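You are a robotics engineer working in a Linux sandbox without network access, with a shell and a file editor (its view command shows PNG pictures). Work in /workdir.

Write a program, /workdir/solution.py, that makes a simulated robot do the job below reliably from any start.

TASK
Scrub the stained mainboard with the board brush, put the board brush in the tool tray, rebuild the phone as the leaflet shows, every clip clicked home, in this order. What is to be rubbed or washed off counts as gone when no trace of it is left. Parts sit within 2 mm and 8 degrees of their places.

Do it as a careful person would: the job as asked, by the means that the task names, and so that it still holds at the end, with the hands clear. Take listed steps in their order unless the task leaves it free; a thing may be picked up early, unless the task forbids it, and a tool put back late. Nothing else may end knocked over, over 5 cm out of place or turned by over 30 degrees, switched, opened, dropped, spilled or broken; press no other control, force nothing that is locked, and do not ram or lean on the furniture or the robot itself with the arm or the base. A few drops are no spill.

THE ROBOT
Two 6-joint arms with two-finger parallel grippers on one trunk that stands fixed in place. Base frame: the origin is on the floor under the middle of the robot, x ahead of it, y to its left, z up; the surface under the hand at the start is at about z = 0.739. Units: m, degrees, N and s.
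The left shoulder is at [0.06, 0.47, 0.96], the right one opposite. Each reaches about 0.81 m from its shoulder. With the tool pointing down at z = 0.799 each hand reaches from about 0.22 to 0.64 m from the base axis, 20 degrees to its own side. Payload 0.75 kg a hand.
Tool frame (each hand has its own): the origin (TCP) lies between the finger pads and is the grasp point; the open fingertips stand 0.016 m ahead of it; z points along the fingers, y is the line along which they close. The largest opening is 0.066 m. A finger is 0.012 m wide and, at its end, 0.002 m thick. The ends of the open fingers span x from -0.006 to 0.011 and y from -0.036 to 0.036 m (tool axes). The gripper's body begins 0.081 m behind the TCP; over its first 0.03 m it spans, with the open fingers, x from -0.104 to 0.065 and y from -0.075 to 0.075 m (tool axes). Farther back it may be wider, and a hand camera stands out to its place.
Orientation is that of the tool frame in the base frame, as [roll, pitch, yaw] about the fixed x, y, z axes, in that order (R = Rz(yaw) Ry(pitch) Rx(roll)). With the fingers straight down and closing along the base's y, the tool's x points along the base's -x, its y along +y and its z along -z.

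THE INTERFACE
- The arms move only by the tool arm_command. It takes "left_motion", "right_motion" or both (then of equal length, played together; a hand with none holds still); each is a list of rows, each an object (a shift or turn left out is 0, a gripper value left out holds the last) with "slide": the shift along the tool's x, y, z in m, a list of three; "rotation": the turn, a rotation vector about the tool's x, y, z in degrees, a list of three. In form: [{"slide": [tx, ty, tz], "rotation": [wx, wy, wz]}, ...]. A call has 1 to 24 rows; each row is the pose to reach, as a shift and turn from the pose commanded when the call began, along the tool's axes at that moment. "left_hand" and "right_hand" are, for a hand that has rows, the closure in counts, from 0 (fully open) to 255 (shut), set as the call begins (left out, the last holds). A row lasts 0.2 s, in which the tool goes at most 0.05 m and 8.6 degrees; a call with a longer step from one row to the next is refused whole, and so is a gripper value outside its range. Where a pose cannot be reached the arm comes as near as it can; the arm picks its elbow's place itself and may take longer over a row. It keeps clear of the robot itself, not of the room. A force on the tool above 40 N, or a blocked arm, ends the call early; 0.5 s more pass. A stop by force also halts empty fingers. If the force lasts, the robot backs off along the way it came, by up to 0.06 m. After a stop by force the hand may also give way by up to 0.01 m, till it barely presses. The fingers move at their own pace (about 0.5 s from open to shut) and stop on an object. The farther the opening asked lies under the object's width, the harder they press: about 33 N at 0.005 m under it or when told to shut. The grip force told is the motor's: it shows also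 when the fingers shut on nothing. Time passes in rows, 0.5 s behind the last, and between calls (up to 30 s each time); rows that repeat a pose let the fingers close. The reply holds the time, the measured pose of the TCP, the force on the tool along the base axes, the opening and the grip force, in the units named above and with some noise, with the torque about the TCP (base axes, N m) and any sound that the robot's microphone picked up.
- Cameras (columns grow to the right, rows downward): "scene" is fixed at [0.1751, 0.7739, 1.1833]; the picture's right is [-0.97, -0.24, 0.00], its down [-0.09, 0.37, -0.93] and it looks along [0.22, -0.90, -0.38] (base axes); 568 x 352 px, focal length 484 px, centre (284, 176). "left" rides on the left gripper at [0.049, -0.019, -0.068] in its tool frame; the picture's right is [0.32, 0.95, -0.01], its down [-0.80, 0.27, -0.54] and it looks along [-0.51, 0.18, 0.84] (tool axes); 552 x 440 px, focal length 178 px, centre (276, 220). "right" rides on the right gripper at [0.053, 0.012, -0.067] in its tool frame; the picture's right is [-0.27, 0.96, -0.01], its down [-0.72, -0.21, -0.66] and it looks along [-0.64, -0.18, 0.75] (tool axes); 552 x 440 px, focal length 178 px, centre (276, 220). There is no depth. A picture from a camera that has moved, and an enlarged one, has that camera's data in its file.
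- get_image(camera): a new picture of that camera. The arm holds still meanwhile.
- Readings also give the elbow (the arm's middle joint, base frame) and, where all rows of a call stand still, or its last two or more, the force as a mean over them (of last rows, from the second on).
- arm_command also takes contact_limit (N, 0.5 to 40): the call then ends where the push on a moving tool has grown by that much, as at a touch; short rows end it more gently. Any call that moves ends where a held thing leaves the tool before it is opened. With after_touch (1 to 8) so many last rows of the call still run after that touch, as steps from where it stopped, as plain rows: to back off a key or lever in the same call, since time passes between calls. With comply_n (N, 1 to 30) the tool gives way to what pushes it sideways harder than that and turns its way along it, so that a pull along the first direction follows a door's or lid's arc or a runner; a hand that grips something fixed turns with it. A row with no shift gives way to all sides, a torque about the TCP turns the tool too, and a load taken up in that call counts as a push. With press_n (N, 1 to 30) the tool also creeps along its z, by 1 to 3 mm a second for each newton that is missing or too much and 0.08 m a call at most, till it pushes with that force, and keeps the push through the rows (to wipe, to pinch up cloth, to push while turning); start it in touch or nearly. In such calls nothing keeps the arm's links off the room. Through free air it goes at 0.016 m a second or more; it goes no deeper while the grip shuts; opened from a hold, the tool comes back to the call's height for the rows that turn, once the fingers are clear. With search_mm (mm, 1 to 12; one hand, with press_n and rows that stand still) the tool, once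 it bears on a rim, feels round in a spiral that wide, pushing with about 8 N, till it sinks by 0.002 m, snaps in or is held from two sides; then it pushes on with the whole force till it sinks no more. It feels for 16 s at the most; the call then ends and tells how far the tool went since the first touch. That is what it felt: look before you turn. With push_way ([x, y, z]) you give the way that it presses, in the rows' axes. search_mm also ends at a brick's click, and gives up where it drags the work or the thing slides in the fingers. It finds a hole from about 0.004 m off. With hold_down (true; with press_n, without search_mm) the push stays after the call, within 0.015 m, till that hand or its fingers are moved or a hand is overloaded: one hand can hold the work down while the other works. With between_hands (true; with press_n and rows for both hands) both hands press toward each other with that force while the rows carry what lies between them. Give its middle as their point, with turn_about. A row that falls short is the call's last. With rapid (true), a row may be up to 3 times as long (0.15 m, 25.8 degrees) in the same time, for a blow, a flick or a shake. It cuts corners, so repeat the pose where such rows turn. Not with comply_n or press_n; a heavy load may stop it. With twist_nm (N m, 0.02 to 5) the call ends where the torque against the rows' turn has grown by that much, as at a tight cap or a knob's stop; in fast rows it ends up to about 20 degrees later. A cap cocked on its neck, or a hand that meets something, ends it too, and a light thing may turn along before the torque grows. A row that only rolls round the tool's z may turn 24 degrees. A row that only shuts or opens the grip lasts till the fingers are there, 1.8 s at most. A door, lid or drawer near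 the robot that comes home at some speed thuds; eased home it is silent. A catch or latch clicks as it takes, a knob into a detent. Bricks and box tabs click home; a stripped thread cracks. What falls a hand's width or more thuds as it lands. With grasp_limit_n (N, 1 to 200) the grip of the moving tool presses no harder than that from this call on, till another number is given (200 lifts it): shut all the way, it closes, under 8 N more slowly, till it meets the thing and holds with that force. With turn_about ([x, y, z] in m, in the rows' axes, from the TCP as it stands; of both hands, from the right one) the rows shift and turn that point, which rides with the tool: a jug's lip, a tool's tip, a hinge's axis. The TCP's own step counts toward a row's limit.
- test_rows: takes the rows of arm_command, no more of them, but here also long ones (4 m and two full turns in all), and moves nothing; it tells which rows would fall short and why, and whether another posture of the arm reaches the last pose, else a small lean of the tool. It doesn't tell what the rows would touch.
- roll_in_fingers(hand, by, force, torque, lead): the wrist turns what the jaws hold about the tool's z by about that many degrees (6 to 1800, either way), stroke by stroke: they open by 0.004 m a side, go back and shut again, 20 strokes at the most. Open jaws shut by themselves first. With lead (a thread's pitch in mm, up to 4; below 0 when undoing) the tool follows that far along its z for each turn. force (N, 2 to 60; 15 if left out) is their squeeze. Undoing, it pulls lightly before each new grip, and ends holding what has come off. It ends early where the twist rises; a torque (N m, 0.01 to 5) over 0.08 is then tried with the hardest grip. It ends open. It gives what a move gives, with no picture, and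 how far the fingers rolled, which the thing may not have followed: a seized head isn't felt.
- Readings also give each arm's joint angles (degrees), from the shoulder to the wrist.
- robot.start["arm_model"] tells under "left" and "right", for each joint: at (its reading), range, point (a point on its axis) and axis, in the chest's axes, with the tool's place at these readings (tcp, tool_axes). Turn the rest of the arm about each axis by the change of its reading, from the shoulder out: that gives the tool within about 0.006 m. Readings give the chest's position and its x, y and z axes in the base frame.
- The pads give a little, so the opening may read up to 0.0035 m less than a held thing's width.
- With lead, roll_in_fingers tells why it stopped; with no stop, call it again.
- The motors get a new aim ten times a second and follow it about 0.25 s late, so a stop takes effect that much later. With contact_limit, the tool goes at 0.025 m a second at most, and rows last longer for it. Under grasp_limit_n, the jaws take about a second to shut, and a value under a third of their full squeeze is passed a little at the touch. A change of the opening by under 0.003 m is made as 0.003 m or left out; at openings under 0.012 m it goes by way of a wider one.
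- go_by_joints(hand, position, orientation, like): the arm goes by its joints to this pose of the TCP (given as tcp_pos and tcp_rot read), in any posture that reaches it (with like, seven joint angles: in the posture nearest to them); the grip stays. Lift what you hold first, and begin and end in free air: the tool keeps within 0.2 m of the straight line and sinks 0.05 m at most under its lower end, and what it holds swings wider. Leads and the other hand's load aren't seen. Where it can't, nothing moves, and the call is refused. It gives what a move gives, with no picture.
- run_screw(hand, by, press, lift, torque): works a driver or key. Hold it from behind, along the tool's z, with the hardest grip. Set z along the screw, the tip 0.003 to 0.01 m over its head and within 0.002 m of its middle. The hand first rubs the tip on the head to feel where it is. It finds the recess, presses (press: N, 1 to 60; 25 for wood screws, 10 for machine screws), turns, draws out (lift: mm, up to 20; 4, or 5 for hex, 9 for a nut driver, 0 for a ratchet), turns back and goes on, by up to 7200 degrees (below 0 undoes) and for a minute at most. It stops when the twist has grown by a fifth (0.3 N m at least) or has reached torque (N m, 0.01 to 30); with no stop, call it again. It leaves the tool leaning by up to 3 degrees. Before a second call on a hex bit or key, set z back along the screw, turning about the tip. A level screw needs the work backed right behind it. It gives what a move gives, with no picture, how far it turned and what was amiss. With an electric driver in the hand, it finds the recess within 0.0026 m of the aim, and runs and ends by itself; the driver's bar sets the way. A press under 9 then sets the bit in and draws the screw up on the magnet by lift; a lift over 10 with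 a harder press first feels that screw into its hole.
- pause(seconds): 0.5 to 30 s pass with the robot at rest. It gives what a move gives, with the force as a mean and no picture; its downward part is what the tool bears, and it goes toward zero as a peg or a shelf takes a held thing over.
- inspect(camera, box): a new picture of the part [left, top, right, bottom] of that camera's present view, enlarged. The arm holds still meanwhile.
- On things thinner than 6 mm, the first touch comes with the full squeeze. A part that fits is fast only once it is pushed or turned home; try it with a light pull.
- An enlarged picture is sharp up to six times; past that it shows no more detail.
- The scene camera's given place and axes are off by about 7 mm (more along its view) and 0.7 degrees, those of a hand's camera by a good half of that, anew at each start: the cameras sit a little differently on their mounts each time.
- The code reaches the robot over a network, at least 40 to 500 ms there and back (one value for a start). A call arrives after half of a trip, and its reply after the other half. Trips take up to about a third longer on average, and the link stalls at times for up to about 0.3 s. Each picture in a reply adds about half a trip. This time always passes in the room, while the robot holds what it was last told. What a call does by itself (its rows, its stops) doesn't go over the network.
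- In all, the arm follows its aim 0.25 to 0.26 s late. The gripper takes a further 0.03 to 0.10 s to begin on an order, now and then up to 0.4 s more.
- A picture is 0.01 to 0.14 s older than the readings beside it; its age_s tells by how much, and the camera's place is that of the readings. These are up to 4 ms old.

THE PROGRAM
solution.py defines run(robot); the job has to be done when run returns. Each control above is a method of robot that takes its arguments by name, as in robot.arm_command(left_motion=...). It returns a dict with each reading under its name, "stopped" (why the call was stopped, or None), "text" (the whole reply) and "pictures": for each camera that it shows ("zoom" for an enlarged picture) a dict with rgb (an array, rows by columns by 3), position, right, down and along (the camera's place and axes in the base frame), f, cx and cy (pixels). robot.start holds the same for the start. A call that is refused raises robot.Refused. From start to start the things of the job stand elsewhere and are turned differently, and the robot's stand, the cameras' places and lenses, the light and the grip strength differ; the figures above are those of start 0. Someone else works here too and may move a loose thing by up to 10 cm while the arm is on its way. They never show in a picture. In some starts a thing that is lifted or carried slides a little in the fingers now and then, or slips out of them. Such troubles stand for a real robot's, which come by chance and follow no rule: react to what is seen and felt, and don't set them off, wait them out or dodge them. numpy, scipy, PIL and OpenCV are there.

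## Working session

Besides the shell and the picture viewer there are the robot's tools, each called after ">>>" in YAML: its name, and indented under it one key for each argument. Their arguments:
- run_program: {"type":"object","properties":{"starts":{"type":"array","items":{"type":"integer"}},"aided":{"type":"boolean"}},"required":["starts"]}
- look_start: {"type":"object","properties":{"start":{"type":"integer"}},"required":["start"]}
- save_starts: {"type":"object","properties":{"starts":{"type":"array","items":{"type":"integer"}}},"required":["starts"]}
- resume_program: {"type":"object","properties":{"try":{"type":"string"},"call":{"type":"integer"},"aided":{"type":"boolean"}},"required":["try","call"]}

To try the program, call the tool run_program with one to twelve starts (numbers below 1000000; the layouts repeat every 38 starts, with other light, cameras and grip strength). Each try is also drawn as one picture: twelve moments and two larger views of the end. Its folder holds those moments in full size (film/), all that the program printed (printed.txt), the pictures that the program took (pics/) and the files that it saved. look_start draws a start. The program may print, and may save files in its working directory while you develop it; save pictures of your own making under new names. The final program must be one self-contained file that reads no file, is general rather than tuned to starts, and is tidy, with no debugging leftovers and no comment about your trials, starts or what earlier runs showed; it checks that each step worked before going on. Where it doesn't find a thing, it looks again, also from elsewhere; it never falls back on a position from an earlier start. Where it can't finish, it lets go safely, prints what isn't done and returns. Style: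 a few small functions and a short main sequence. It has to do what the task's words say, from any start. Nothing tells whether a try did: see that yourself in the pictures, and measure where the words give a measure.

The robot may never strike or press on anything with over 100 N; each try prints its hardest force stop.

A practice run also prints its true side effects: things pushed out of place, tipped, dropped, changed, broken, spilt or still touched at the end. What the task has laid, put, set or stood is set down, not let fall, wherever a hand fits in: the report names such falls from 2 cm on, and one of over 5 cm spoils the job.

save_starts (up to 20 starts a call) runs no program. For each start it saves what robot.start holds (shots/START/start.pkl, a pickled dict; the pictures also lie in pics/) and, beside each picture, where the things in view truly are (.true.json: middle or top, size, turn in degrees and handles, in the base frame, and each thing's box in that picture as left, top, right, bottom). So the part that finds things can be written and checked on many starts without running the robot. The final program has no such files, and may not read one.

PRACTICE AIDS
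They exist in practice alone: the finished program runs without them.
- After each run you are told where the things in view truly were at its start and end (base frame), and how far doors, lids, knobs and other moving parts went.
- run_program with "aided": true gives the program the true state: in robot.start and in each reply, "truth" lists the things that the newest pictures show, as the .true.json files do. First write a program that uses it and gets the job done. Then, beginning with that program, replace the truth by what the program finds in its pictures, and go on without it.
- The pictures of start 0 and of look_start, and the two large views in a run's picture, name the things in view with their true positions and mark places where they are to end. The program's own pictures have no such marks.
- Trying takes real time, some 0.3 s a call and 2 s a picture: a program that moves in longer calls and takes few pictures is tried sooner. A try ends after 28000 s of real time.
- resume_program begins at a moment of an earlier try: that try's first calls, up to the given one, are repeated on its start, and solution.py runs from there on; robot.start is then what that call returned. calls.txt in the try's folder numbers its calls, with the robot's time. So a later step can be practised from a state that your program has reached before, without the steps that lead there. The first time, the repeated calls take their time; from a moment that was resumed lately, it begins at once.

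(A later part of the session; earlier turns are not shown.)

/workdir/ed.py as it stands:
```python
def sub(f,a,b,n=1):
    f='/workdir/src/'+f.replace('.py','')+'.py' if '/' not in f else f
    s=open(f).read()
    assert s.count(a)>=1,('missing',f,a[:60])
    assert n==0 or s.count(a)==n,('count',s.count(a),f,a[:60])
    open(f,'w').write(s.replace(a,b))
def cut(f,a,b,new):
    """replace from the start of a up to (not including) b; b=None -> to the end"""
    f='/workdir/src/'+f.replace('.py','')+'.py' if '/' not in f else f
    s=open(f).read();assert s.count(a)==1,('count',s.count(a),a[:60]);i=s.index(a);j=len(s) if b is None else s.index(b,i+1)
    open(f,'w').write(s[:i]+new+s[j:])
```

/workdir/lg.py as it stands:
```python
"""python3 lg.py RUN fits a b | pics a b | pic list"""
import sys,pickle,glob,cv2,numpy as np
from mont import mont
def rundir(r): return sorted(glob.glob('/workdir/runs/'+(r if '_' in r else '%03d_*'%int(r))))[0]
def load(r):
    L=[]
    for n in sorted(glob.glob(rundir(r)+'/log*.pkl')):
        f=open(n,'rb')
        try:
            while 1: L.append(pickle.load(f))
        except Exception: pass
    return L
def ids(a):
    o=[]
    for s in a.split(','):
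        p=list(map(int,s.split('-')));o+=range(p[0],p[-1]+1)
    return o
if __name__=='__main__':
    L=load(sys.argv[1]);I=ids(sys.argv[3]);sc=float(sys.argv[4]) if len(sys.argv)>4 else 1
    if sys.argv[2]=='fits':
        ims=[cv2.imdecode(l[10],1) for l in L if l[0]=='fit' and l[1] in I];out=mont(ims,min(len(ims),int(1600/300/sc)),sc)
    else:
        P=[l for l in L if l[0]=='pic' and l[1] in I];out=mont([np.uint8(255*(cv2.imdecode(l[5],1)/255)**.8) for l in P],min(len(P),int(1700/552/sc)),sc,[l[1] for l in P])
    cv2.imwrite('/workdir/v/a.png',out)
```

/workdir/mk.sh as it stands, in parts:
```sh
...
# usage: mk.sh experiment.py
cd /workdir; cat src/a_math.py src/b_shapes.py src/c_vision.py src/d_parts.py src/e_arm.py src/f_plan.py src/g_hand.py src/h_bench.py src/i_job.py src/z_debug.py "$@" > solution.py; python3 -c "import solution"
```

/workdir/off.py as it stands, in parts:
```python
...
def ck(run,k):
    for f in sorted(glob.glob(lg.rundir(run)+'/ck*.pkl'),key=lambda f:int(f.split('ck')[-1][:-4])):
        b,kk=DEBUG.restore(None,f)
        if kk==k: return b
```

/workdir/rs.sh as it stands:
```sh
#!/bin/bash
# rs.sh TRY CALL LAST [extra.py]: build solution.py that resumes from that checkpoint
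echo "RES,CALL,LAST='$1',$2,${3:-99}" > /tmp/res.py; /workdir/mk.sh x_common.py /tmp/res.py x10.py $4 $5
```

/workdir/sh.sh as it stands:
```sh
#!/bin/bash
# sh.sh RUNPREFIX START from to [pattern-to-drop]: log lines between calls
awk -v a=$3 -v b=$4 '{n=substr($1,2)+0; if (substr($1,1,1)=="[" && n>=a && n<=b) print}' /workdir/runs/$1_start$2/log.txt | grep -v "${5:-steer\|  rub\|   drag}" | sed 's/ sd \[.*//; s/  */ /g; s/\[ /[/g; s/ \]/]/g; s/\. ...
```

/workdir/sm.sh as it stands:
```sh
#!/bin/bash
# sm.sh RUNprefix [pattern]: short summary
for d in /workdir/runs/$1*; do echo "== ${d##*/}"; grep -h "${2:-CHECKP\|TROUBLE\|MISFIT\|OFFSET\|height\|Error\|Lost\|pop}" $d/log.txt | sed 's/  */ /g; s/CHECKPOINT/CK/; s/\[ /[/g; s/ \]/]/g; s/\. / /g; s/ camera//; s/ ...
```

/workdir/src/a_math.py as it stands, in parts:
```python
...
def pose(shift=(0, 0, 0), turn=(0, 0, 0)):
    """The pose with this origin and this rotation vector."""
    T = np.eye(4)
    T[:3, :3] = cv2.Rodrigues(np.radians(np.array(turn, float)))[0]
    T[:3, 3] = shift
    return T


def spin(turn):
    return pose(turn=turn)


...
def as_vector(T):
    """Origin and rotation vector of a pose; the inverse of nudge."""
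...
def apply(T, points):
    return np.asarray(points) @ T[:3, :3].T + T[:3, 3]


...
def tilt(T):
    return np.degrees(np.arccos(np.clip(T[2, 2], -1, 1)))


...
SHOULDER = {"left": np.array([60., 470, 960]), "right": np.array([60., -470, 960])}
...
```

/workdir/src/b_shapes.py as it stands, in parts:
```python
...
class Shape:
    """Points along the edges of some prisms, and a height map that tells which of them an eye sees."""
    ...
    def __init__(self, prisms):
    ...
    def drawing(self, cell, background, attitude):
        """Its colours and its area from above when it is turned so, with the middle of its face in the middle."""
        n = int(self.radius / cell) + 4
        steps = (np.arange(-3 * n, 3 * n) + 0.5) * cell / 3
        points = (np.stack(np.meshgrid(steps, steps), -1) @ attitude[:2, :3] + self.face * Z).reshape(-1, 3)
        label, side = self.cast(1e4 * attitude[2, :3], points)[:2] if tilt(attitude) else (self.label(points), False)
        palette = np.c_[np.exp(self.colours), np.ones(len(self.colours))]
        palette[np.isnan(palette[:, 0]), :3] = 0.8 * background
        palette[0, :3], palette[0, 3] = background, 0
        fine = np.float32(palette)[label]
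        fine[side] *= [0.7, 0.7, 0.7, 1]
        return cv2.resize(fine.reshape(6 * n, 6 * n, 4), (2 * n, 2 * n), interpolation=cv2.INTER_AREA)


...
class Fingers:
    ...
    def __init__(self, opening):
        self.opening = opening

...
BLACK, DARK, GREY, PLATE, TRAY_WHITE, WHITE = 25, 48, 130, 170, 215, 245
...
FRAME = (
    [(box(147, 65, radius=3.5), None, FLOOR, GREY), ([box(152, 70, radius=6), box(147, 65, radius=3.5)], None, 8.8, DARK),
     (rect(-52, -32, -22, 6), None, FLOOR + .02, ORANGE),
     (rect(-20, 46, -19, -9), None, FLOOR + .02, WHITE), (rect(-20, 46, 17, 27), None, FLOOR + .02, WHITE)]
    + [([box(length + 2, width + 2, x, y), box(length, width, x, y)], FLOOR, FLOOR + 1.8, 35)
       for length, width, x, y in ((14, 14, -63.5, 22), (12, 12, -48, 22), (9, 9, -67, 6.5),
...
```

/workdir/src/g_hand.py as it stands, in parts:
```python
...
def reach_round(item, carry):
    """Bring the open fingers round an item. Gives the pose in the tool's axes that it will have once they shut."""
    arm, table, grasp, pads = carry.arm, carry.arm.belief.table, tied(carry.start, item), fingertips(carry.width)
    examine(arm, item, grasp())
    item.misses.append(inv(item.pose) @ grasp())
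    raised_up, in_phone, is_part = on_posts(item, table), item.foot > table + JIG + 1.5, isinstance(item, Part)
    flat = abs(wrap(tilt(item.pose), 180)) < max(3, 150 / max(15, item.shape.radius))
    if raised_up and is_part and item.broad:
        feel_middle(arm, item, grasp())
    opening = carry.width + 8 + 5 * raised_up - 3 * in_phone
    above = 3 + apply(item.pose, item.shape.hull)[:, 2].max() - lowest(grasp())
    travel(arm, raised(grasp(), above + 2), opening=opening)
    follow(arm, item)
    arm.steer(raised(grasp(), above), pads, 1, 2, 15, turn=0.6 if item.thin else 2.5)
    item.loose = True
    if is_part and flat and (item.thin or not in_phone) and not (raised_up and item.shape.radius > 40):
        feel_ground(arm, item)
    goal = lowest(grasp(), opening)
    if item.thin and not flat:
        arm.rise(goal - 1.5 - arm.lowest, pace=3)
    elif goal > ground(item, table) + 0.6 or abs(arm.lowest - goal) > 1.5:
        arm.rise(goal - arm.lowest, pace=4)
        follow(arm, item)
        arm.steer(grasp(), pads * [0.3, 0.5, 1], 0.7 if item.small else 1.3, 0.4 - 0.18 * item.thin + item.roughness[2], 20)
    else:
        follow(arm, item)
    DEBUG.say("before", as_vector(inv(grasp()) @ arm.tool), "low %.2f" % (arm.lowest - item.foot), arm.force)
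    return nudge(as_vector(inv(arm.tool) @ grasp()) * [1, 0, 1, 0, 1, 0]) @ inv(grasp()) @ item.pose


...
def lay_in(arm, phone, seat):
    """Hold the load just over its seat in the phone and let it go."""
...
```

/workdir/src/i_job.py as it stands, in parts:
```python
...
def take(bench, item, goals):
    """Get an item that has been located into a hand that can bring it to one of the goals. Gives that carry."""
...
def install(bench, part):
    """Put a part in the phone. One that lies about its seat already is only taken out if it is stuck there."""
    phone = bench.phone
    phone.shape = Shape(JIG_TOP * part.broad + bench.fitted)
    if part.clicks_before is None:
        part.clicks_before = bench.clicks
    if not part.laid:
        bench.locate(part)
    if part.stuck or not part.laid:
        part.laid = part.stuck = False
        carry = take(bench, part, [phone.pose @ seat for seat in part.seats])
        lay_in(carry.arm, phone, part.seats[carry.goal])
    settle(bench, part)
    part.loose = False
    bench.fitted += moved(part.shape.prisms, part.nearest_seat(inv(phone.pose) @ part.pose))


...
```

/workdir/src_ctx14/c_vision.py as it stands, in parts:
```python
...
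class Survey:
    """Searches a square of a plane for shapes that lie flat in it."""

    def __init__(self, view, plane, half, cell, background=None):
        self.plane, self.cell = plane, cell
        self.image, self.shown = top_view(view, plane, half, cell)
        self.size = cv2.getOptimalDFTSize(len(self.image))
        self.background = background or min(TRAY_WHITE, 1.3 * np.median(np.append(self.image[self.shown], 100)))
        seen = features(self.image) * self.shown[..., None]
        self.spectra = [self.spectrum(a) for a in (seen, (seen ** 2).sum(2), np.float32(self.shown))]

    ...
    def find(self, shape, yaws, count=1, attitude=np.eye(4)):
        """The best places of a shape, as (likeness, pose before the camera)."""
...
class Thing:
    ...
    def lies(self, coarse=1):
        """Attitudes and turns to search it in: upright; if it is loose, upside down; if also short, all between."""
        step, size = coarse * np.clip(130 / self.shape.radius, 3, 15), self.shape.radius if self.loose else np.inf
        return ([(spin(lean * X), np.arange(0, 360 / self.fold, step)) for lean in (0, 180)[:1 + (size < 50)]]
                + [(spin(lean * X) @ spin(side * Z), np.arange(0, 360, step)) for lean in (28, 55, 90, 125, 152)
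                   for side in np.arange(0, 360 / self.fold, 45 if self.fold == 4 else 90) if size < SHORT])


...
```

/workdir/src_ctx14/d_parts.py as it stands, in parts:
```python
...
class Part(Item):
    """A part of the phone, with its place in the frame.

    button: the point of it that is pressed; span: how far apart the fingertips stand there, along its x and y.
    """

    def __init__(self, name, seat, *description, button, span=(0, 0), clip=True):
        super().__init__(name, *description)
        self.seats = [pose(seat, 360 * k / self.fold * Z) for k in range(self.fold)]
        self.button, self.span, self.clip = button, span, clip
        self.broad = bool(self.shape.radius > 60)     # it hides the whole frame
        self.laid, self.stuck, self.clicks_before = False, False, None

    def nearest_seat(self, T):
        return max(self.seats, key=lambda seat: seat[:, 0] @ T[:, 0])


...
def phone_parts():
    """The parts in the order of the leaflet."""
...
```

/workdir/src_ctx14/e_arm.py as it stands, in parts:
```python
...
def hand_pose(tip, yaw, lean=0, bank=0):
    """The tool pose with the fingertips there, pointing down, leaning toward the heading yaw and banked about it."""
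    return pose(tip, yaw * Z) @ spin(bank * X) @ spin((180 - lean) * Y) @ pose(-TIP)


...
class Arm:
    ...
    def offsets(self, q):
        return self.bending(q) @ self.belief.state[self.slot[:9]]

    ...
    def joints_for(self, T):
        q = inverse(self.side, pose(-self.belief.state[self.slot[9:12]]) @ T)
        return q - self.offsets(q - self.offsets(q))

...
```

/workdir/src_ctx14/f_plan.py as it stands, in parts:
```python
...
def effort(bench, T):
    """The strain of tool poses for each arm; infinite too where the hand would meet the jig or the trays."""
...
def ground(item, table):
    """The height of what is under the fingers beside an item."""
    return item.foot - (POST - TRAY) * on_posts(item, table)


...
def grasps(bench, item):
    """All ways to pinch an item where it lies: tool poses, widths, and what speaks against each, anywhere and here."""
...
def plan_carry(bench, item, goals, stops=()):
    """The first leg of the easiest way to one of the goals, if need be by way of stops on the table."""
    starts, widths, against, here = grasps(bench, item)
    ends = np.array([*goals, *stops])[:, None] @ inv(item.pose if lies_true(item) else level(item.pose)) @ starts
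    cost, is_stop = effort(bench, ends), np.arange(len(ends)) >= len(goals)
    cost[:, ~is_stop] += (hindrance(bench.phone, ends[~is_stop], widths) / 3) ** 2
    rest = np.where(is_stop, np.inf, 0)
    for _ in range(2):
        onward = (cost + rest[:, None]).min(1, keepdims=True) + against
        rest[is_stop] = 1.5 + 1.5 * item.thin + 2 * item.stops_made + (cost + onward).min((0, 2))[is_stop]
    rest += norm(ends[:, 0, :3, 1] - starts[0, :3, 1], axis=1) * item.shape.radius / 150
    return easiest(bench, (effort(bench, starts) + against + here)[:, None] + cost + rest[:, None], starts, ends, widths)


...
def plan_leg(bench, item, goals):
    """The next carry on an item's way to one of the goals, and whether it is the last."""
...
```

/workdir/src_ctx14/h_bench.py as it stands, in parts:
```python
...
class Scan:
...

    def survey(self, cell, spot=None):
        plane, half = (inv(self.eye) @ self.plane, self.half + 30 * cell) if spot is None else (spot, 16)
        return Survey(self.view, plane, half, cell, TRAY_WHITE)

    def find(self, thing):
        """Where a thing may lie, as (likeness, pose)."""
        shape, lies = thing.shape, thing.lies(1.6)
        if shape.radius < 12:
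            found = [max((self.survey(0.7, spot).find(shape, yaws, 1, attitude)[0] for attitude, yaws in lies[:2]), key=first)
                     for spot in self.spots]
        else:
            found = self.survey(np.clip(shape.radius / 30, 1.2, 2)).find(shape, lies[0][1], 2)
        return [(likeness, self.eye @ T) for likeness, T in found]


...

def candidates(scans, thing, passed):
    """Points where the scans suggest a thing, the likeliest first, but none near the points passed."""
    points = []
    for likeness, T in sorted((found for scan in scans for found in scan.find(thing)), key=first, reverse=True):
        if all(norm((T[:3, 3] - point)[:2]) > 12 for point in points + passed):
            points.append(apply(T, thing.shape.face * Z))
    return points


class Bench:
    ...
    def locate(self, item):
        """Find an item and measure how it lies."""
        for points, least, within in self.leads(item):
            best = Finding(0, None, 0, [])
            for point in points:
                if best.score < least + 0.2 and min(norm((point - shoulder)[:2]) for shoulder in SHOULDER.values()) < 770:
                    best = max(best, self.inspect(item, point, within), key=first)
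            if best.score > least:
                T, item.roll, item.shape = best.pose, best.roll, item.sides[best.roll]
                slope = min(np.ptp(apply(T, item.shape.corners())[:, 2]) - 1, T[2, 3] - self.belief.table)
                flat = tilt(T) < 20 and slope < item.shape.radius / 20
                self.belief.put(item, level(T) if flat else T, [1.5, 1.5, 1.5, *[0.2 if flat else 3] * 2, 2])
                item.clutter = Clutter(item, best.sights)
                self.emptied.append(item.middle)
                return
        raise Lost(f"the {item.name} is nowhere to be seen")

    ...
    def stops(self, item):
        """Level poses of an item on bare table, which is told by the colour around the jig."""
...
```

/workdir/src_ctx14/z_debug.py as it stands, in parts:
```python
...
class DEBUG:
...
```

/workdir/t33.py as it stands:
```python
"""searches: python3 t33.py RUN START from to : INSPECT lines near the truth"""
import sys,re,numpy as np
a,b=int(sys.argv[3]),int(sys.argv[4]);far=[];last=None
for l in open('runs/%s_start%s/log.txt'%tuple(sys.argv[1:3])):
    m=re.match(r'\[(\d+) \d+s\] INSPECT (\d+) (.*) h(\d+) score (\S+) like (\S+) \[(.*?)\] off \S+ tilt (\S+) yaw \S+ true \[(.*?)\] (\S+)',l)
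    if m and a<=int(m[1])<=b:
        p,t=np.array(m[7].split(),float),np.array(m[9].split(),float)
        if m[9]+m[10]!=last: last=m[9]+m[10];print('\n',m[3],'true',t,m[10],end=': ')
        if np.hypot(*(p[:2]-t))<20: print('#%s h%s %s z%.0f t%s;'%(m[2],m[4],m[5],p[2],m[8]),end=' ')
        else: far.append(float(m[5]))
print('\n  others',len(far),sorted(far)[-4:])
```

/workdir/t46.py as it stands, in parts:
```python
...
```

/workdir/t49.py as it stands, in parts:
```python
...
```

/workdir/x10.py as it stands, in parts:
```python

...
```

```bash
cd /workdir; cp -r src src_ctx15; python3 - <<'E'
from ed import *
sub('b_shapes',"= 0.8 * background","= PLATE")
sub('c_vision',"""    def __init__(self, view, plane, half, cell, background=None):""","""    def __init__(self, view, plane, half, cell, shade=None):""")
sub('c_vision',"""self.background = background or min(TRAY_WHITE, 1.3 * np.median(np.append(self.image[self.shown], 100)))""",
"""ground = np.median(np.r_[self.image[self.shown], [[100] * 3]], 0)
        self.background = shade * ground if shade else min(TRAY_WHITE, 1.3 * ground.mean())""")
sub('h_bench',"""    def survey(self, cell, spot=None):
        plane, half = (inv(self.eye) @ self.plane, self.half + 30 * cell) if spot is None else (spot, 16)
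        return Survey(self.view, plane, half, cell, TRAY_WHITE)
""","""    def survey(self, cell):
        survey = Survey(self.view, inv(self.eye) @ self.plane, self.half + 30 * cell, cell)
        survey.background = TRAY_WHITE
        return survey
""")
sub('h_bench',"""            found = [max((self.survey(0.7, spot).find(shape, yaws, 1, attitude)[0] for attitude, yaws in lies[:2]), key=first)
                     for spot in self.spots]""","""            found = [max((Survey(self.view, spot, 16, 0.7, shade).find(shape, yaws, 1, attitude)[0]
                          for attitude, yaws in lies[:2] for shade in (1, 0.6)[:1 + thing.loose]), key=first)
                     for spot in self.spots]""")
sub('h_bench',"""        if all(norm((T[:3, 3] - point)[:2]) > 12 for point in points + passed):""","""        if within_reach(T[:3, 3]) and all(norm((T[:3, 3] - point)[:2]) > 12 for point in points + passed):""")
sub('h_bench',"""def candidates(""","""def within_reach(point):
    return min(norm((point - shoulder)[:2]) for shoulder in SHOULDER.values()) < 770


def candidates(""")
sub('h_bench',"""min(norm((point - shoulder)[:2]) for shoulder in SHOULDER.values()) < 770:""","within_reach(point):")
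E
grep -n "Survey(" src/*.py | cut -c1-140; ./rs.sh x 0; python3 -c "
import pickle;D=pickle.load(open('insp.pkl','rb'));print(len(D))
import collections;print(collections.Counter(e['name'] for e in D))"; (timeout 200 python3 -u t49.py 0 > /tmp/a & timeout 200 python3 -u t49.py 1 > /tmp/b; wait); cat /tmp/a /tmp/b
```

```text
src/h_bench.py:25:        survey = Survey(self.view, inv(self.eye) @ self.plane, self.half + 30 * cell, cell)
src/h_bench.py:33:            found = [max((Survey(self.view, spot, 16, 0.7, shade).find(shape, yaws, 1, attitude)[0]
86
Counter({'fingerprint sensor': 26, 'camera bezel': 22, 'selfie camera': 21, 'earpiece': 9, 'coin motor': 4, 'loudspeaker': 4})
0 camera b 1.83>1.92 t0>0/0 e2 | 2 camera b 1.43>1.58 t6>6/7 e1 | 4 camera b 1.01>0.32 t118>166/19 e50 | 6 camera b 1.28>1.17 t94>169/19 e195 | 8 camera b 1.12>1.08 t99>163/19 e194 | 10 camera b 1.30>1.25 t116>154/19 e194 | 12 camera b 0.94>0.57 t147>80/14 e15 | 14 earpiece 1.44>1.75 t12>12/14 e91 | 16 earpiece 0.97>0.79 t116>176/90 e121 | 18 earpiece 1.66>1.71 t175>175/180 e101 | 20 earpiece 1.64>1.66 t173>175/180 e101 | 22 selfie c 1.56>1.67 t0>0/0 e2 | 24 selfie c 1.56>1.60 t179>179/180 e0 | 26 selfie c 1.49>1.55 t1>0/0 e0 | 28 selfie c 0.95>0.74 t68>7/0 e6 | 30 selfie c 0.44>0.37 t89>163/0 e219 | 32 selfie c 0.99>0.82 t113>113/0 e21 | 34 selfie c 0.60>0.66 t108>172/0 e339 | 36 selfie c 0.56>0.62 t90>92/0 e302 | 38 selfie c 0.94>0.67 t69>121/0 e27 | 40 fingerpr 1.43>1.58 t0>0/0 e0 | 42 fingerpr 1.34>1.56 t0>0/0 e1 | 44 coin mot 1.36>1.28 t3>5/0 e2 | 46 loudspea 1.57>1.78 t0>0/0 e121 | 48 loudspea 1.49>1.69 t11>11/0 e262 | 1 camera b 1.37>1.67 t6>6/7 e1 | 3 camera b 1.42>1.57 t6>6/7 e1 | 5 camera b 0.74>0.71 t108>172/19 e51 | 7 camera b 1.35>1.18 t100>169/19 e195 | 9 camera b 1.38>1.18 t118>168/19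 e194 | 11 camera b 1.33>1.11 t119>169/19 e192 | 13 earpiece 1.64>1.90 t0>0/0 e90 | 15 earpiece 1.68>1.90 t1>1/0 e101 | 17 earpiece 1.10>1.49 t116>90/90 e97 | 19 earpiece 1.33>1.69 t90>89/90 e101 | 21 earpiece 1.69>1.91 t1>1/0 e100 | 23 selfie c 1.54>1.60 t178>175/180 e0 | 25 selfie c 1.26>1.37 t90>90/90 e2 | 27 selfie c 0.96>1.02 t66>167/0 e1 | 29 selfie c 0.80>0.88 t3>2/0 e5 | 31 selfie c 0.98>0.84 t88>112/0 e13 | 33 selfie c -0.01>0.50 t49>114/0 e275 | 35 selfie c 0.80>0.91 t110>178/0 e243 | 37 selfie c 0.97>0.76 t94>115/0 e144 | 39 fingerpr 1.68>1.56 t1>1/0 e1 | 41 fingerpr 1.48>1.46 t1>0/0 e1 | 43 fingerpr 1.15>1.14 t78>179/180 e1 | 45 loudspea 1.76>1.90 t0>0/0 e2 | 47 loudspea 1.60>1.77 t0>0/0 e163 | 49 selfie c 1.51>1.68 t0>0/0 e1 | 
```

```bash
cd /workdir; cat t36.py; W=170 ./sh.sh 043 164 3400 3450 "fit \|steer\|move"; W=170 ./sh.sh 043 164 3190 3260 "fit \|move" | cut -c1-200
```

```text
"""plans from checkpoints"""
from off import *
import sys,time
class A: load=1
for s in sys.argv[2:]:
    b=ck('040_start'+s,int(sys.argv[1]));truth=DEBUG.truth;b.arm=A
    new=phone_parts();p=new[int(sys.argv[1])-2];p.pose=true_pose(b,truth,p.name);p.clutter=lambda P:0
    t=time.time();st=b.stops(p);c,d=plan_leg(b,p,[b.phone.pose@x for x in p.seats])
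    print(s,p.name,len(st),d,c.arm and (c.arm.side,np.round(hand_angles(c.start)),np.round(hand_angles(c.end)),np.round(apply(c.end,TIP))),c.width,round(c.cost,1),'%.1fs'%(time.time()-t))
[3413] MISFIT 555 back cover q 0.83 c 0.00 [0.3 0.3 0.2 0.2 0.3 -0.8] [1 -0.1 8 -1.] tilt 0
[3413] CHECKPOINT 15 bezel cpu 588
[3419] INSPECT 556 bezel h280 score 1.87 like 2 [591.7 -361.7 10.9] off 5 tilt 1 yaw 59 true [589 -356.] 0 60.0
[3425] INSPECT 557 bezel h63 score 1.86 like 2 [589 -360.8 9.8] off 3 tilt 0 yaw 59 true [589 -356.] 0 60.0
[3432] TROUBLE no arm can carry the bezel to its place
[3441] INSPECT 558 bezel h63 score 1.86 like 2 [588.9 -360.8 10.1] off 0 tilt 0 yaw 59 true [589 -356.] 0 60.0
[3448] TROUBLE no arm can carry the bezel to its place
[3203] MISFIT 516 fingerprint sensor q 0.52 c 0.00 [-0.3 0 0.8 5.7 -11.2 0.5] [-36.5 -1.6 9 70.] tilt 0
[3217] steer 5 from [0.8 -0.12 3.16 -0.02 -0.4 -0.] to [0.52 0.27 0.9 0.24 0.47 -0.11] q [43 58 56 -6 27 13.]
[3219] touch left [-0.16 -0.38 0.87] height 0.81
[3232] MISFIT 522 fingerprint sensor q 0.64 c 0.00 [-0.2 -0.4 1.8 -0.2 0.3 -0.3] [-36.5 -1.6 9 69.] tilt 0
[3245] steer 4 from [2.54 0.57 5.25 0.07 -0.79 -0.1] to [-0.08 -0.5 0.64 -0.4 0.29 -0.08] q [43 58 56 -6 27 12.]
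[3247] touch left [1.04 0.03 0.4] height 0.34
[3249] TEXT ['heard: snap', 'stopped in row 2 (left hand): the force on the tool passed its limit at 40 N (the readings are from after the stop); the commanded pose is no
[3249] TROUBLE stopped in row 2 (left hand): the force on the tool passed its limit at 40 N (the readings are from after the stop); the commanded pose is now the measured
```

```bash
cd /workdir; cat > t65.py <<'E'
from off import *
class A: load=1
b=ck('043_start164',99);truth=DEBUG.truth;b.arm=A
p=b.parts[-1];print(as_vector(p.pose),as_vector(b.phone.pose),b.belief.table,p.stops_made)
p.clutter=lambda P:0
st=b.stops(p);print(len(st),st[:,:3,3].min(0),st[:,:3,3].max(0))
goals=[b.phone.pose@x for x in p.seats]
starts,widths,against,here=grasps(b,p)
ends=np.array([*goals,*st])[:,None]@inv(p.pose)@starts
c=effort(b,ends);print('start',effort(b,starts).min(1),here.min(),'goal',c[:,:2].min((1,2)),'stops',np.isfinite(c[:,2:].min(2)).sum(1), np.isfinite(c[:,2:].min(2)).all(0).sum())
c,d=plan_leg(b,p,goals);print(c.cost,d)
E
timeout 100 python3 -u t65.py; ls runs/043_start164/room*; cp runs/043_start164/room3432.png v/a.png
```

```text
[ 589.06 -360.82  748.79    0.      0.     59.48] [574.15 -42.3  758.07  -0.14   0.22 -83.29] 738.8544926790834 0
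240 [376.78 -53.97 738.85] [479.22 158.59 738.85]
runs/043_start164/room1006.png
runs/043_start164/room1332.png
runs/043_start164/room1443.png
runs/043_start164/room1499.png
runs/043_start164/room1541.png
runs/043_start164/room1623.png
runs/043_start164/room1668.png
runs/043_start164/room168.png
runs/043_start164/room1787.png
runs/043_start164/room1909.png
runs/043_start164/room1970.png
runs/043_start164/room2078.png
runs/043_start164/room2241.png
runs/043_start164/room2397.png
runs/043_start164/room2557.png
runs/043_start164/room2694.png
runs/043_start164/room2932.png
runs/043_start164/room2993.png
runs/043_start164/room3034.png
runs/043_start164/room3074.png
runs/043_start164/room3116.png
runs/043_start164/room3286.png
runs/043_start164/room3432.png
runs/043_start164/room3448.png
runs/043_start164/room3464.png
runs/043_start164/room3480.png
runs/043_start164/room3496.png
runs/043_start164/room3512.png
runs/043_start164/room3528.png
runs/043_start164/room3544.png
runs/043_start164/room425.png
runs/043_start164/room803.png
runs/043_start164/room864.png
runs/043_start164/room911.png
runs/043_start164/room964.pngTraceback (most recent call last):
  File "/workdir/t65.py", line 8, in <module>
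    starts,widths,against,here=grasps(b,p)
                               ~~~~~~^^^^^
  File "/workdir/solution.py", line 1317, in grasps
    centre, closing = apply(item.pose, [grip.x, grip.y, item.waist]), (item.pose @ spin(grip.yaw * Z))[:3, 1]
                                        ^^^^^^
AttributeError: 'tuple' object has no attribute 'x'
```

View /workdir/v/a.png

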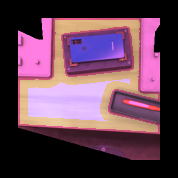

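```bash
cd /workdir; sed -i 's/^p.clutter=/p.grips=phone_parts()[-1].grips;p.clutter=/' t65.py; timeout 100 python3 -u t65.py
```

```text
[ 589.06 -360.82  748.79    0.      0.     59.48] [574.15 -42.3  758.07  -0.14   0.22 -83.29] 738.8544926790834 0
240 [376.78 -53.97 738.85] [479.22 158.59 738.85]
start [ inf 0.02] 0.0 goal [inf inf] stops [240 224] 224
inf True
```

```bash
cd /workdir; cat >> t65.py <<'E'
tip=apply(goals[0],1*Z)
for arm in b.arms:
  print(arm.side,arm.offsets(np.array([0, 62, 45, 0, 45, 0])))
  for yaw in (6.7,-83.3) if arm.side=='left' else (6.7,96.7):
    for lean in (30,40,50,60):
      o=[]
      for bank in (0,5,-5):
        T=hand_pose(tip,yaw,lean,bank);o+=[np.round(arm.joints_for(T)[1:5]),'%.1f'%effort(b,T[None])[b.arms.index(arm)][0]]
      print(yaw,lean,*o)
E
timeout 100 python3 -u t65.py | tail -18; python3 - <<'E'
import json,glob,numpy as np
o=[]
for k in range(38):
    T={}
    for f in glob.glob('/workdir/shots/%d/pics/*.true.json'%k):
        j=json.load(open(f));j=j if isinstance(j,list) else j.get('things',j)
        for t in j: T[t['name']]=t
    t=T.get('phone frame')
    if t:
        c=np.array(t['centre'][:2])*1000;a=np.radians(t['yaw']);R=np.array([[np.cos(a),-np.sin(a)],[np.sin(a),np.cos(a)]]);s=c+R@[-55.6,21.9]
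        o.append((round(min(np.hypot(*(s-[60,470])),np.hypot(*(s-[60,-470])))),k,c.round().tolist(),t['yaw']))
print(sorted(o)[::-1][:12])
E
```

```text
left [ 1.18  0.2  -0.01 -3.83 -1.47  1.08]
6.7 30 [ 79.  11. -21.  75.] inf [ 79.  11. -24.  79.] inf [ 79.  11. -19.  70.] inf
6.7 40 [ 81.  11. -32.  69.] inf [ 81.  11. -34.  73.] inf [ 72.  30. -33.  58.] inf
6.7 50 [ 74.  31. -47.  59.] inf [ 83.  11. -45.  68.] inf [ 69.  40. -50.  52.] inf
6.7 60 [ 73.  38. -64.  56.] inf [ 77.  30. -61.  61.] inf [ 70.  44. -67.  52.] inf
-83.3 30 [79. 11. 28. 73.] inf [79. 11. 24. 69.] inf [79. 11. 31. 76.] inf
-83.3 40 [74. 24. 40. 61.] inf [68. 37. 40. 52.] 5.0 [81. 11. 40. 70.] inf
-83.3 50 [69. 40. 57. 52.] inf [66. 47. 59. 46.] 3.3 [74. 31. 55. 58.] inf
-83.3 60 [69. 46. 75. 50.] 6.2 [67. 51. 78. 47.] 4.6 [72. 41. 73. 54.] inf
right [-0.13  0.01  0.71 -2.26  0.35 -1.07]
6.7 30 [ 79.  11. -19.  68.] inf [ 79.  11. -15.  64.] inf [ 79.  11. -22.  71.] inf
6.7 40 [ 81.  11. -28.  60.] inf [ 72.  29. -29.  48.] inf [ 81.  11. -31.  63.] inf
6.7 50 [ 70.  37. -48.  44.] inf [ 67.  43. -50.  38.] 4.9 [ 75.  28. -47.  51.] inf
6.7 60 [ 69.  45. -71.  41.] inf [ 67.  50. -74.  37.] 5.3 [ 72.  41. -68.  45.] inf
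96.7 30 [79. 11. 29. 76.] inf [79. 11. 31. 80.] inf [79. 11. 27. 72.] inf
96.7 40 [81. 11. 40. 72.] inf [81. 11. 41. 76.] inf [81. 11. 38. 68.] inf
96.7 50 [83. 11. 51. 69.] inf [83. 11. 52. 72.] inf [83. 11. 50. 65.] inf
96.7 60 [86. 11. 63. 67.] inf [86. 11. 63. 70.] inf [86. 11. 63. 64.] inf
[(696, 29, [567.0, -82.0], -137.0), (692, 12, [570.0, -39.0], -83.0), (681, 21, [527.0, -57.0], -99.0), (680, 3, [517.0, -41.0], -144.0), (674, 4, [549.0, 8.0], -111.0), (673, 18, [520.0, -65.0], -116.0), (670, 28, [508.0, -37.0], -108.0), (666, 14, [539.0, -73.0], -74.0), (663, 16, [544.0, 4.0], -101.0), (645, 5, [531.0, -63.0], -47.0), (643, 1, [497.0, -49.0], -80.0), (641, 10, [495.0, -48.0], -80.0)]
```

```bash
cd /workdir; cat > t66.py <<'E'
from off import *
class A: load=1
b=ck('043_start164',99);b.arm=A
for a in b.arms: b.belief.state[a.slot]=0
b.belief.state[0]=730
for k,c,yaw in [(29,[567,-82],-137),(12,[570,-39],-83),(21,[527,-57],-99),(3,[517,-41],-144),(4,[549,8],-111),(18,[520,-65],-116),(14,[539,-73],-74),(16,[544,4],-101),(5,[531,-63],-47)][int(sys.argv[1])::2]:
    b.phone.pose=pose([c[0]+8,c[1],750],yaw*Z);o=[]
    for p in phone_parts():
        if p.fold==24: continue
        b.phone.shape=Shape(FRAME)
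        p.pose=pose([400,200,740]);p.clutter=lambda P:0
        starts,widths,against,here=grasps(b,p);th=min(5,86/p.shape.radius)
        goals=[b.phone.pose@x@spin(t) for t in (0*X,th*X,-th*X,th*Y,-th*Y) for x in p.seats]
        cost=(effort(b,np.array(goals)[:,None]@inv(p.pose)@starts)+against).min((0,2))
        o.append('%s %.1f/%.1f'%(p.name[:4],cost[:p.fold].min(),cost.min()))
    print(k,*o)
E
(timeout 100 python3 -u t66.py 0 > /tmp/a & timeout 100 python3 -u t66.py 1 > /tmp/b; wait); cat /tmp/a /tmp/b
```

```text
29 self 1.6/1.5 earp 1.5/1.4 wide 1.1/1.1 main 1.6/1.4 stai 5.0/4.9 loud 0.1/0.1 char 0.0/0.0 flat 0.3/0.3 link 0.2/0.2 boar 5.0/4.9 back 1.1/1.1 came 1.1/1.1
21 self 1.5/1.1 earp 1.1/0.8 wide 2.1/1.5 main 2.0/1.5 stai 1.7/1.5 loud 0.2/0.1 char 0.0/0.0 flat 0.5/0.4 link 0.1/0.1 boar 1.7/1.5 back 1.3/1.2 came 2.4/1.7
4 self 0.6/0.6 earp 0.5/0.4 wide 1.0/0.8 main 0.9/0.8 stai 0.6/0.6 loud 0.5/0.5 char 0.3/0.3 flat 1.2/1.1 link 0.7/0.6 boar 0.6/0.6 back 3.1/3.1 came 0.9/0.8
14 self 0.9/0.7 earp 0.7/0.5 wide 1.0/0.7 main 1.1/0.9 stai 0.5/0.5 loud 0.3/0.2 char 0.1/0.1 flat 4.3/2.6 link 0.5/0.3 boar 0.5/0.5 back 1.1/1.0 came 1.0/0.9
5 self 0.3/0.3 earp 0.2/0.2 wide 0.4/0.4 main 0.4/0.4 stai 0.2/0.2 loud 0.4/0.4 char 0.2/0.2 flat 2.1/2.0 link 5.1/1.6 boar 0.3/0.2 back 0.6/0.5 came 0.4/0.4
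12 self 2.9/1.7 earp 1.7/1.3 wide 4.1/4.1 main 4.0/3.5 stai 2.9/2.4 loud 0.8/0.7 char 0.4/0.3 flat inf/inf link 1.7/1.2 boar 2.8/2.3 back 2.1/1.9 came inf/4.2
3 self 1.1/1.1 earp 1.1/1.0 wide 0.8/0.8 main 1.1/1.0 stai 1.0/0.9 loud 0.0/0.0 char 0.0/0.0 flat 0.2/0.2 link 0.1/0.1 boar 1.1/1.0 back 0.9/0.9 came 0.8/0.8
18 self 1.1/0.9 earp 0.9/0.8 wide 0.9/0.8 main 1.3/1.0 stai 1.2/1.2 loud 0.0/0.0 char 0.0/0.0 flat 0.2/0.2 link 0.1/0.0 boar 1.2/1.2 back 0.8/0.7 came 1.0/0.9
16 self 0.7/0.5 earp 0.5/0.3 wide 1.1/0.9 main 1.0/0.7 stai 0.7/0.6 loud 0.8/0.6 char 0.4/0.3 flat 1.5/1.4 link 0.7/0.6 boar 0.7/0.7 back 3.2/3.1 came 1.0/0.8
```

```bash
cd /workdir; python3 - <<'E'
from ed import *
sub('d_parts',"""        self.button, self.span""","""        self.ways_in = self.seats + [T @ spin(5 * axis) for T in self.seats for axis in (X, -X, Y, -Y) if self.fold < 24]
        self.button, self.span""")
sub('d_parts',"""    button: the point""","""    It may be let go a little tipped where no arm gets there otherwise.
    button: the point""")
sub('f_plan',"""    rest = np.where(is_stop, np.inf, 0)
""","""    rest = np.array([4 * (tilt(goal) > 3) for goal in goals] + [np.inf] * len(stops), float)
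""")
sub('i_job',"""        part.laid = part.stuck = False
        carry = take(bench, part, [phone.pose @ seat for seat in part.seats])
        lay_in(carry.arm, phone, part.seats[carry.goal])""","""        part.stuck = False
        carry = take(bench, part, [phone.pose @ T for T in part.ways_in])
        lay_in(carry.arm, phone, part.ways_in[carry.goal])""")
sub('g_hand',"""    item.loose = True
    if is_part and flat""","""    item.loose, item.laid = True, False
    if is_part and flat""")
E
W=150 ./sm.sh 043_start171 "TROUBLE\|FAILED\|CHECKP"; W=150 ./sm.sh 043_start168 "TROUBLE\|FAILED\|CHECKP" | sed 's/; the comm.*//'
```

```text
== 043_start171
[168 156s] CK 0 mainboard cpu 21
[295 414s] CK 1 board brush cpu 34
[356 489s] CK 2 selfie cpu 46
[512 676s] CK 3 coin motor cpu 53
[603 863s] TROUBLE the fingers missed the coin motor
[689 1023s] TROUBLE stopped in row 4 (left hand): the held thing left the tool; the commanded pose is now the measured one
[816 1227s] TROUBLE the coin motor does not come away freely
[978 1518s] TROUBLE the coin motor is not where it was
[1264 2015s] CK 4 earpiece cpu 427
[1374 2139s] CK 5 wide cpu 432
[1745 2686s] CK 6 main cpu 581
[1859 2858s] CK 7 mainboard cpu 622
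[2064 3073s] CK 8 loudspeaker cpu 631
[2536 3622s] TROUBLE the loudspeaker is not at its seat
[2574 3683s] TROUBLE the fingers missed the loudspeaker
[2630 3750s] TROUBLE the phone frame is not where it was
[2772 3904s] TROUBLE the loudspeaker does not go home
[2823 3959s] TROUBLE the fingers missed the loudspeaker
[2895 4043s] TROUBLE the fingers missed the loudspeaker
[2955 4118s] TROUBLE the fingers missed the loudspeaker
[3017 4196s] TROUBLE the fingers missed the loudspeaker
[3017 4196s] FAILED loudspeaker the fingers missed the loudspeaker
[3020 4199s] CK 9 charging board cpu 749
[3082 4275s] TROUBLE the phone frame is not where it was
[3140 4358s] TROUBLE the phone frame is not where it was
[3194 4433s] TROUBLE the phone frame is not where it was
[3249 4507s] TROUBLE the phone frame is not where it was
[3302 4581s] TROUBLE the phone frame is not where it was
== 043_start168
[170 186s] CK 0 mainboard cpu 24
[296 463s] CK 1 board brush cpu 38
[375 565s] CK 2 selfie cpu 50
[493 721s] CK 3 coin motor cpu 57
[691 1072s] CK 4 earpiece cpu 147
[835 1260s] CK 5 wide cpu 153
[962 1420s] CK 6 main cpu 167
[1121 1620s] CK 7 mainboard cpu 185
[1220 1744s] CK 8 loudspeaker cpu 191
[1368 1950s] CK 9 charging board cpu 208
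[1590 2235s] CK 10 flat battery cpu 230
[1689 2369s] TROUBLE the flat battery does not come away freely
[1751 2445s] TROUBLE stopped in row 1 (right hand): the held thing left the tool
[1780 2489s] CK 11 link ribbon cpu 248
[1896 2645s] CK 12 board shield cpu 258
[1998 2796s] TROUBLE stopped in row 10 (left hand): the held thing left the tool
[2040 2852s] TROUBLE stopped in row 6 (right hand): the held thing left the tool
[2093 2921s] TROUBLE stopped in row 5 (left hand): the held thing left the tool
[2397 3358s] TROUBLE the board shield does not go home
[2414 3378s] TROUBLE the board shield is not where it was
[2456 3430s] TROUBLE the fingers missed the board shield
[2478 3461s] TROUBLE the board shield is not where it was
[2519 3518s] TROUBLE stopped in row 8 (left hand): the held thing left the tool
[2519 3518s] FAILED board shield stopped in row 8 (left hand): the held thing left the tool
[2522 3521s] CK 13 fingerprint sensor cpu 303
[2562 3577s] TROUBLE stopped in row 6 (left hand): the held thing left the tool
[2610 3641s] TROUBLE stopped in row 5 (left hand): the held thing left the tool
[2799 3890s] TROUBLE the fingerprint sensor is not at its seat
[2971 4104s] TROUBLE the fingerprint sensor is not at its seat
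[3034 4210s] TROUBLE the fingers missed the fingerprint sensor
[3187 4451s] TROUBLE the fingerprint sensor does not go home
[3222 4499s] TROUBLE stopped in row 4 (left hand): the held thing left the tool
[3259 4571s] TROUBLE the fingerprint sensor is not where it was
[3259 4571s] FAILED fingerprint sensor the fingerprint sensor is not where it was
[3262 4577s] CK 14 back cover cpu 422
```

```bash
cd /workdir; W=150 ./sh.sh 043 171 2064 2640 "fit \|steer\|  load\|drag"
```

```text
[2064] CHECKPOINT 8 loudspeaker cpu 631
[2073] INSPECT 302 loudspeaker h280 score 0.74 like 2 [562.5 -31.4 22.7] off 15 tilt 5 yaw 49 true [406 246.] 0 110.0
[2079] INSPECT 303 loudspeaker h280 score 0.72 like 2 [562 -31.4 22.9] off 7 tilt 9 yaw 49 true [406 246.] 0 110.0
[2085] INSPECT 304 loudspeaker h280 score 0.87 like 2 [590.6 -311.1 12.6] off 5 tilt 12 yaw 177 true [406 246.] 0 110.0
[2091] INSPECT 305 loudspeaker h61 score 0.81 like 2 [592.1 -317.7 2.6] off 7 tilt 8 yaw 178 true [406 246.] 0 110.0
[2097] INSPECT 306 loudspeaker h61 score 0.87 like 4 [591.8 -316.5 7.2] off 6 tilt 6 yaw 178 true [406 246.] 0 110.0
[2190] INSPECT 307 loudspeaker h280 score 1.96 like 2 [408.3 241.3 13.6] off 0 tilt 1 yaw -70 true [406 246.] 0 110.0
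[2196] INSPECT 308 loudspeaker h61 score 1.96 like 2 [408.3 241.8 13.8] off 1 tilt 1 yaw -70 true [406 246.] 0 110.0
[2203] plan loudspeaker left direct [-250 40 0.] [-41 40 0.] 26.6 cost 4.2
[2221] FEEL loudspeaker -0.22 lean 40 left [-0.3 -0.3 9.8]
[2227] before [-1.26 0.64 0.85 -0.05 -0.06 -0.2] low 1.46 [-0.5 0.3 0.6]
[2228] SHUT loudspeaker 25.7 of 26.6
[2230] rose 20.0
[2256] hover [-0.64 0.17 6.94 0.25 -0.29 -0.2] [5.3 -4.7 -1.5]
[2274] hover [3.51 2.78 10.09 -0.03 -19.17 -0.36] [12.8 -11.6 -3.1]
[2302] hover [-8.45 1.99 0.89 0.14 -3.5 -0.77] [-0.7 0.5 1.]
[2319] MISFIT 328 loudspeaker q 0.76 c 0.00 [1 -3 4.1 -1.1 0.1 -2.5] [62.8 16.2 9 -3.] tilt 1
[2338] touch right [1.41 0.83 2.66] height 2.55
[2353] MISFIT 334 loudspeaker q 0.74 c 0.00 [-0.3 2.5 4.8 -0.6 -0.1 -0.5] [62.4 21.2 9 -1.] tilt 0
[2393] touch right [2.86 1.26 3.72] height 3.43
[2408] MISFIT 340 loudspeaker q 0.77 c 0.00 [-0.6 1.5 5 -0.8 0 -6.7] [62.3 19.7 9 -7.] tilt 1
[2451] touch right [2.85 2.84 5.99] height 5.70
[2465] MISFIT 346 loudspeaker q 0.75 c 0.00 [0.3 2.6 2.6 -1.8 -0.5 0.1] [63.3 23.2 10 0.] tilt 1
[2489] touch right [1.5 1.52 4.45] height 4.37
[2503] MISFIT 352 loudspeaker q 0.78 c 0.00 [0.1 -0.2 1.5 -2.2 -0.7 -0.4] [62.7 25.4 10 0.] tilt 1
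[2516] touch right [1.83 1.01 5.33] height 5.18
[2521] press [50 36 -1.] [-0.25 -0.17 -0.86] 7:-0.2/11 12:-0.4/16 17:-0.5/22 22:-0.8/27 27:-0.9/34
[2536] MISFIT 358 loudspeaker q 0.00 c 0.00 [3.9 -0.5 -2.1 -1.9 -0.6 -0.6] [63.5 26 10 1.] tilt 2
[2536] TROUBLE the loudspeaker is not at its seat
[2546] INSPECT 359 loudspeaker h61 score 1.60 like 2 [576.2 -13.7 28.6] off 4 tilt 3 yaw 140 true [578 -3.] 2 -40.0
[2553] plan loudspeaker right direct [50 40 0.] [51 40 0.] 20.0 cost 5.5
[2573] before [0.78 0.83 -0.51 0.51 0.69 0.32] low 1.27 [2.5 1.4 -3.5]
[2574] SHUT loudspeaker 21.7 of 20.0
[2574] TROUBLE the fingers missed the loudspeaker
[2583] INSPECT 364 loudspeaker h61 score 1.61 like 2 [575.5 -13.3 28.5] off 2 tilt 3 yaw 140 true [577 -3.] 2 -40.0
[2590] plan loudspeaker left direct [-40 40 0.] [-39 40 0.] 26.6 cost 6.5
[2616] before [-0.83 0.23 0.67 0.45 0.43 -0.15] low 1.38 [-5.4 4.5 -0.7]
[2617] SHUT loudspeaker 25.7 of 26.6
[2620] rose 21.3
[2630] TROUBLE the phone frame is not where it was
```

```bash
cd /workdir; W=140 ./sh.sh 043 171 512 1264 "fit \|steer\|  load\|drag\|INSPECT"; python3 t33.py 043 171 512 1264
```

```text
[512] CHECKPOINT 3 coin motor cpu 53
[548] RIVAL
[572] plan coin motor left direct [-43 20 0.] [-11 20 0.] 9.8 cost 1.9
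[591] FEEL coin motor 0.82 lean 20 left [-0.7 1.5 7.8]
[602] before [0.85 -0.36 0.05 -0.07 -0.01 0.07] low 0.62 [-2.1 -0.2 0.4]
[603] SHUT coin motor 0.0 of 9.8
[603] TROUBLE the fingers missed the coin motor
[623] CHANGES [21.27 10.95 8.7 4.04 2.]
[666] plan coin motor left STOP [45 50 0.] [-52 -40 0.] 9.8 cost 12.1
[684] FEEL coin motor 1.61 lean 50 left [-1.9 3.8 12.3]
[686] before [0.01 -0.3 -0.47 -0.03 0.22 -0.18] low 0.24 [-3.9 4.4 6.5]
[687] SHUT coin motor 9.0 of 9.8
[689] TEXT ['stopped in row 4 (left hand): the held thing left the tool; the commanded pose is now the measured one']
[689] TROUBLE stopped in row 4 (left hand): the held thing left the tool; the commanded pose is now the measured one
[709] CHANGES [8.43 7.21 6.64 4.45 3.9]
[789] plan coin motor left STOP [44 -35 0.] [70 55 0.] 9.8 cost 12.4
[807] FEEL coin motor 2.89 lean -35 left [-1.9 0.1 10.]
[809] before [-0.05 -1.34 -0.11 0.41 -0.06 0.15] low 0.08 [-12 4.8 5.8]
[810] SHUT coin motor 8.4 of 9.8
[813] rose 12.5
[816] TROUBLE the coin motor does not come away freely
[836] CHANGES [27.43 27.01 25.01 25 23.95]
[969] plan coin motor left STOP [-250 45 0.] [-56 -30 0.] 9.8 cost 6.2
[978] TROUBLE the coin motor is not where it was
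[999] CHANGES [8.91 8.36 6.51 5.64 5.05]
[1144] plan coin motor left STOP [35 -35 0.] [65 50 0.] 9.8 cost 11.0
[1162] FEEL coin motor 2.84 lean -35 left [-11.9 4.5 10.9]
[1164] before [-1.07 -0.82 -0.56 0.45 -0.2 -0.34] low 0.07 [-7.2 3.2 5.9]
[1165] SHUT coin motor 10.2 of 9.8
[1167] rose 20.3
[1184] plan coin motor left direct [-23 20 0.] [-11 20 0.] 9.8 cost 1.9
[1203] FEEL coin motor 1.80 lean 20 left [0.9 -1.2 8.9]
[1209] before [0.61 -0.01 -0.15 -0.43 0.49 -0.44] low 0.82 [-1.7 1.4 -2.5]
[1210] SHUT coin motor 9.0 of 9.8
[1212] rose 20.1
[1233] hover [0.04 0.21 4.06 -0.1 0.44 0.19] [0.7 1.5 -0.8]
[1247] MISFIT 185 coin motor q 0.51 c 0.00 [-0.7 0.3 0.4 4.5 8.3 21.9] [-67.5 -22.9 3 179.] tilt 1
[1263] touch left [0.76 -0.19 0.35] height 0.34
[1264] CHECKPOINT 4 earpiece cpu 427

 coin motor true [493. 199.] 0: #68 h280 1.30 z14 t4; #69 h51 1.24 z13 t5; #70 h51 1.23 z12 t6; 
 coin motor true [483. 200.] 180: #82 h51 0.69 z5 t115; #83 h51 1.05 z5 t177; #86 h51 0.79 z7 t167; #87 h51 0.96 z6 t177; #88 h51 0.65 z10 t133; #89 h51 0.67 z7 t131; 
 coin motor true [485. 202.] 180: #95 h51 0.67 z10 t140; #96 h51 0.67 z7 t112; #99 h51 0.89 z8 t178; #100 h51 0.95 z6 t179; #101 h51 0.66 z6 t112; #102 h51 0.63 z10 t136; #107 h51 0.88 z7 t176; #108 h51 0.95 z5 t175; 
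 coin motor true [480. 197.] 180: #114 h51 0.74 z5 t116; #115 h51 0.62 z9 t140; #119 h51 0.94 z7 t177; #120 h51 0.99 z5 t177; #121 h51 0.69 z12 t149; #122 h51 0.65 z11 t142; #127 h51 0.92 z7 t177; #128 h51 0.98 z6 t175; #142 h51 0.93 z7 t178; #143 h51 1.00 z5 t176; #144 h51 0.69 z12 t149; #145 h51 0.64 z11 t141; #150 h51 0.96 z6 t178; #151 h51 1.01 z6 t174; 
 coin motor true [322.  95.] 0: #168 h51 1.25 z-1 t7; #169 h51 1.27 z-1 t5; 
  others 49 [1.06, 1.06, 1.09, 1.15]
```

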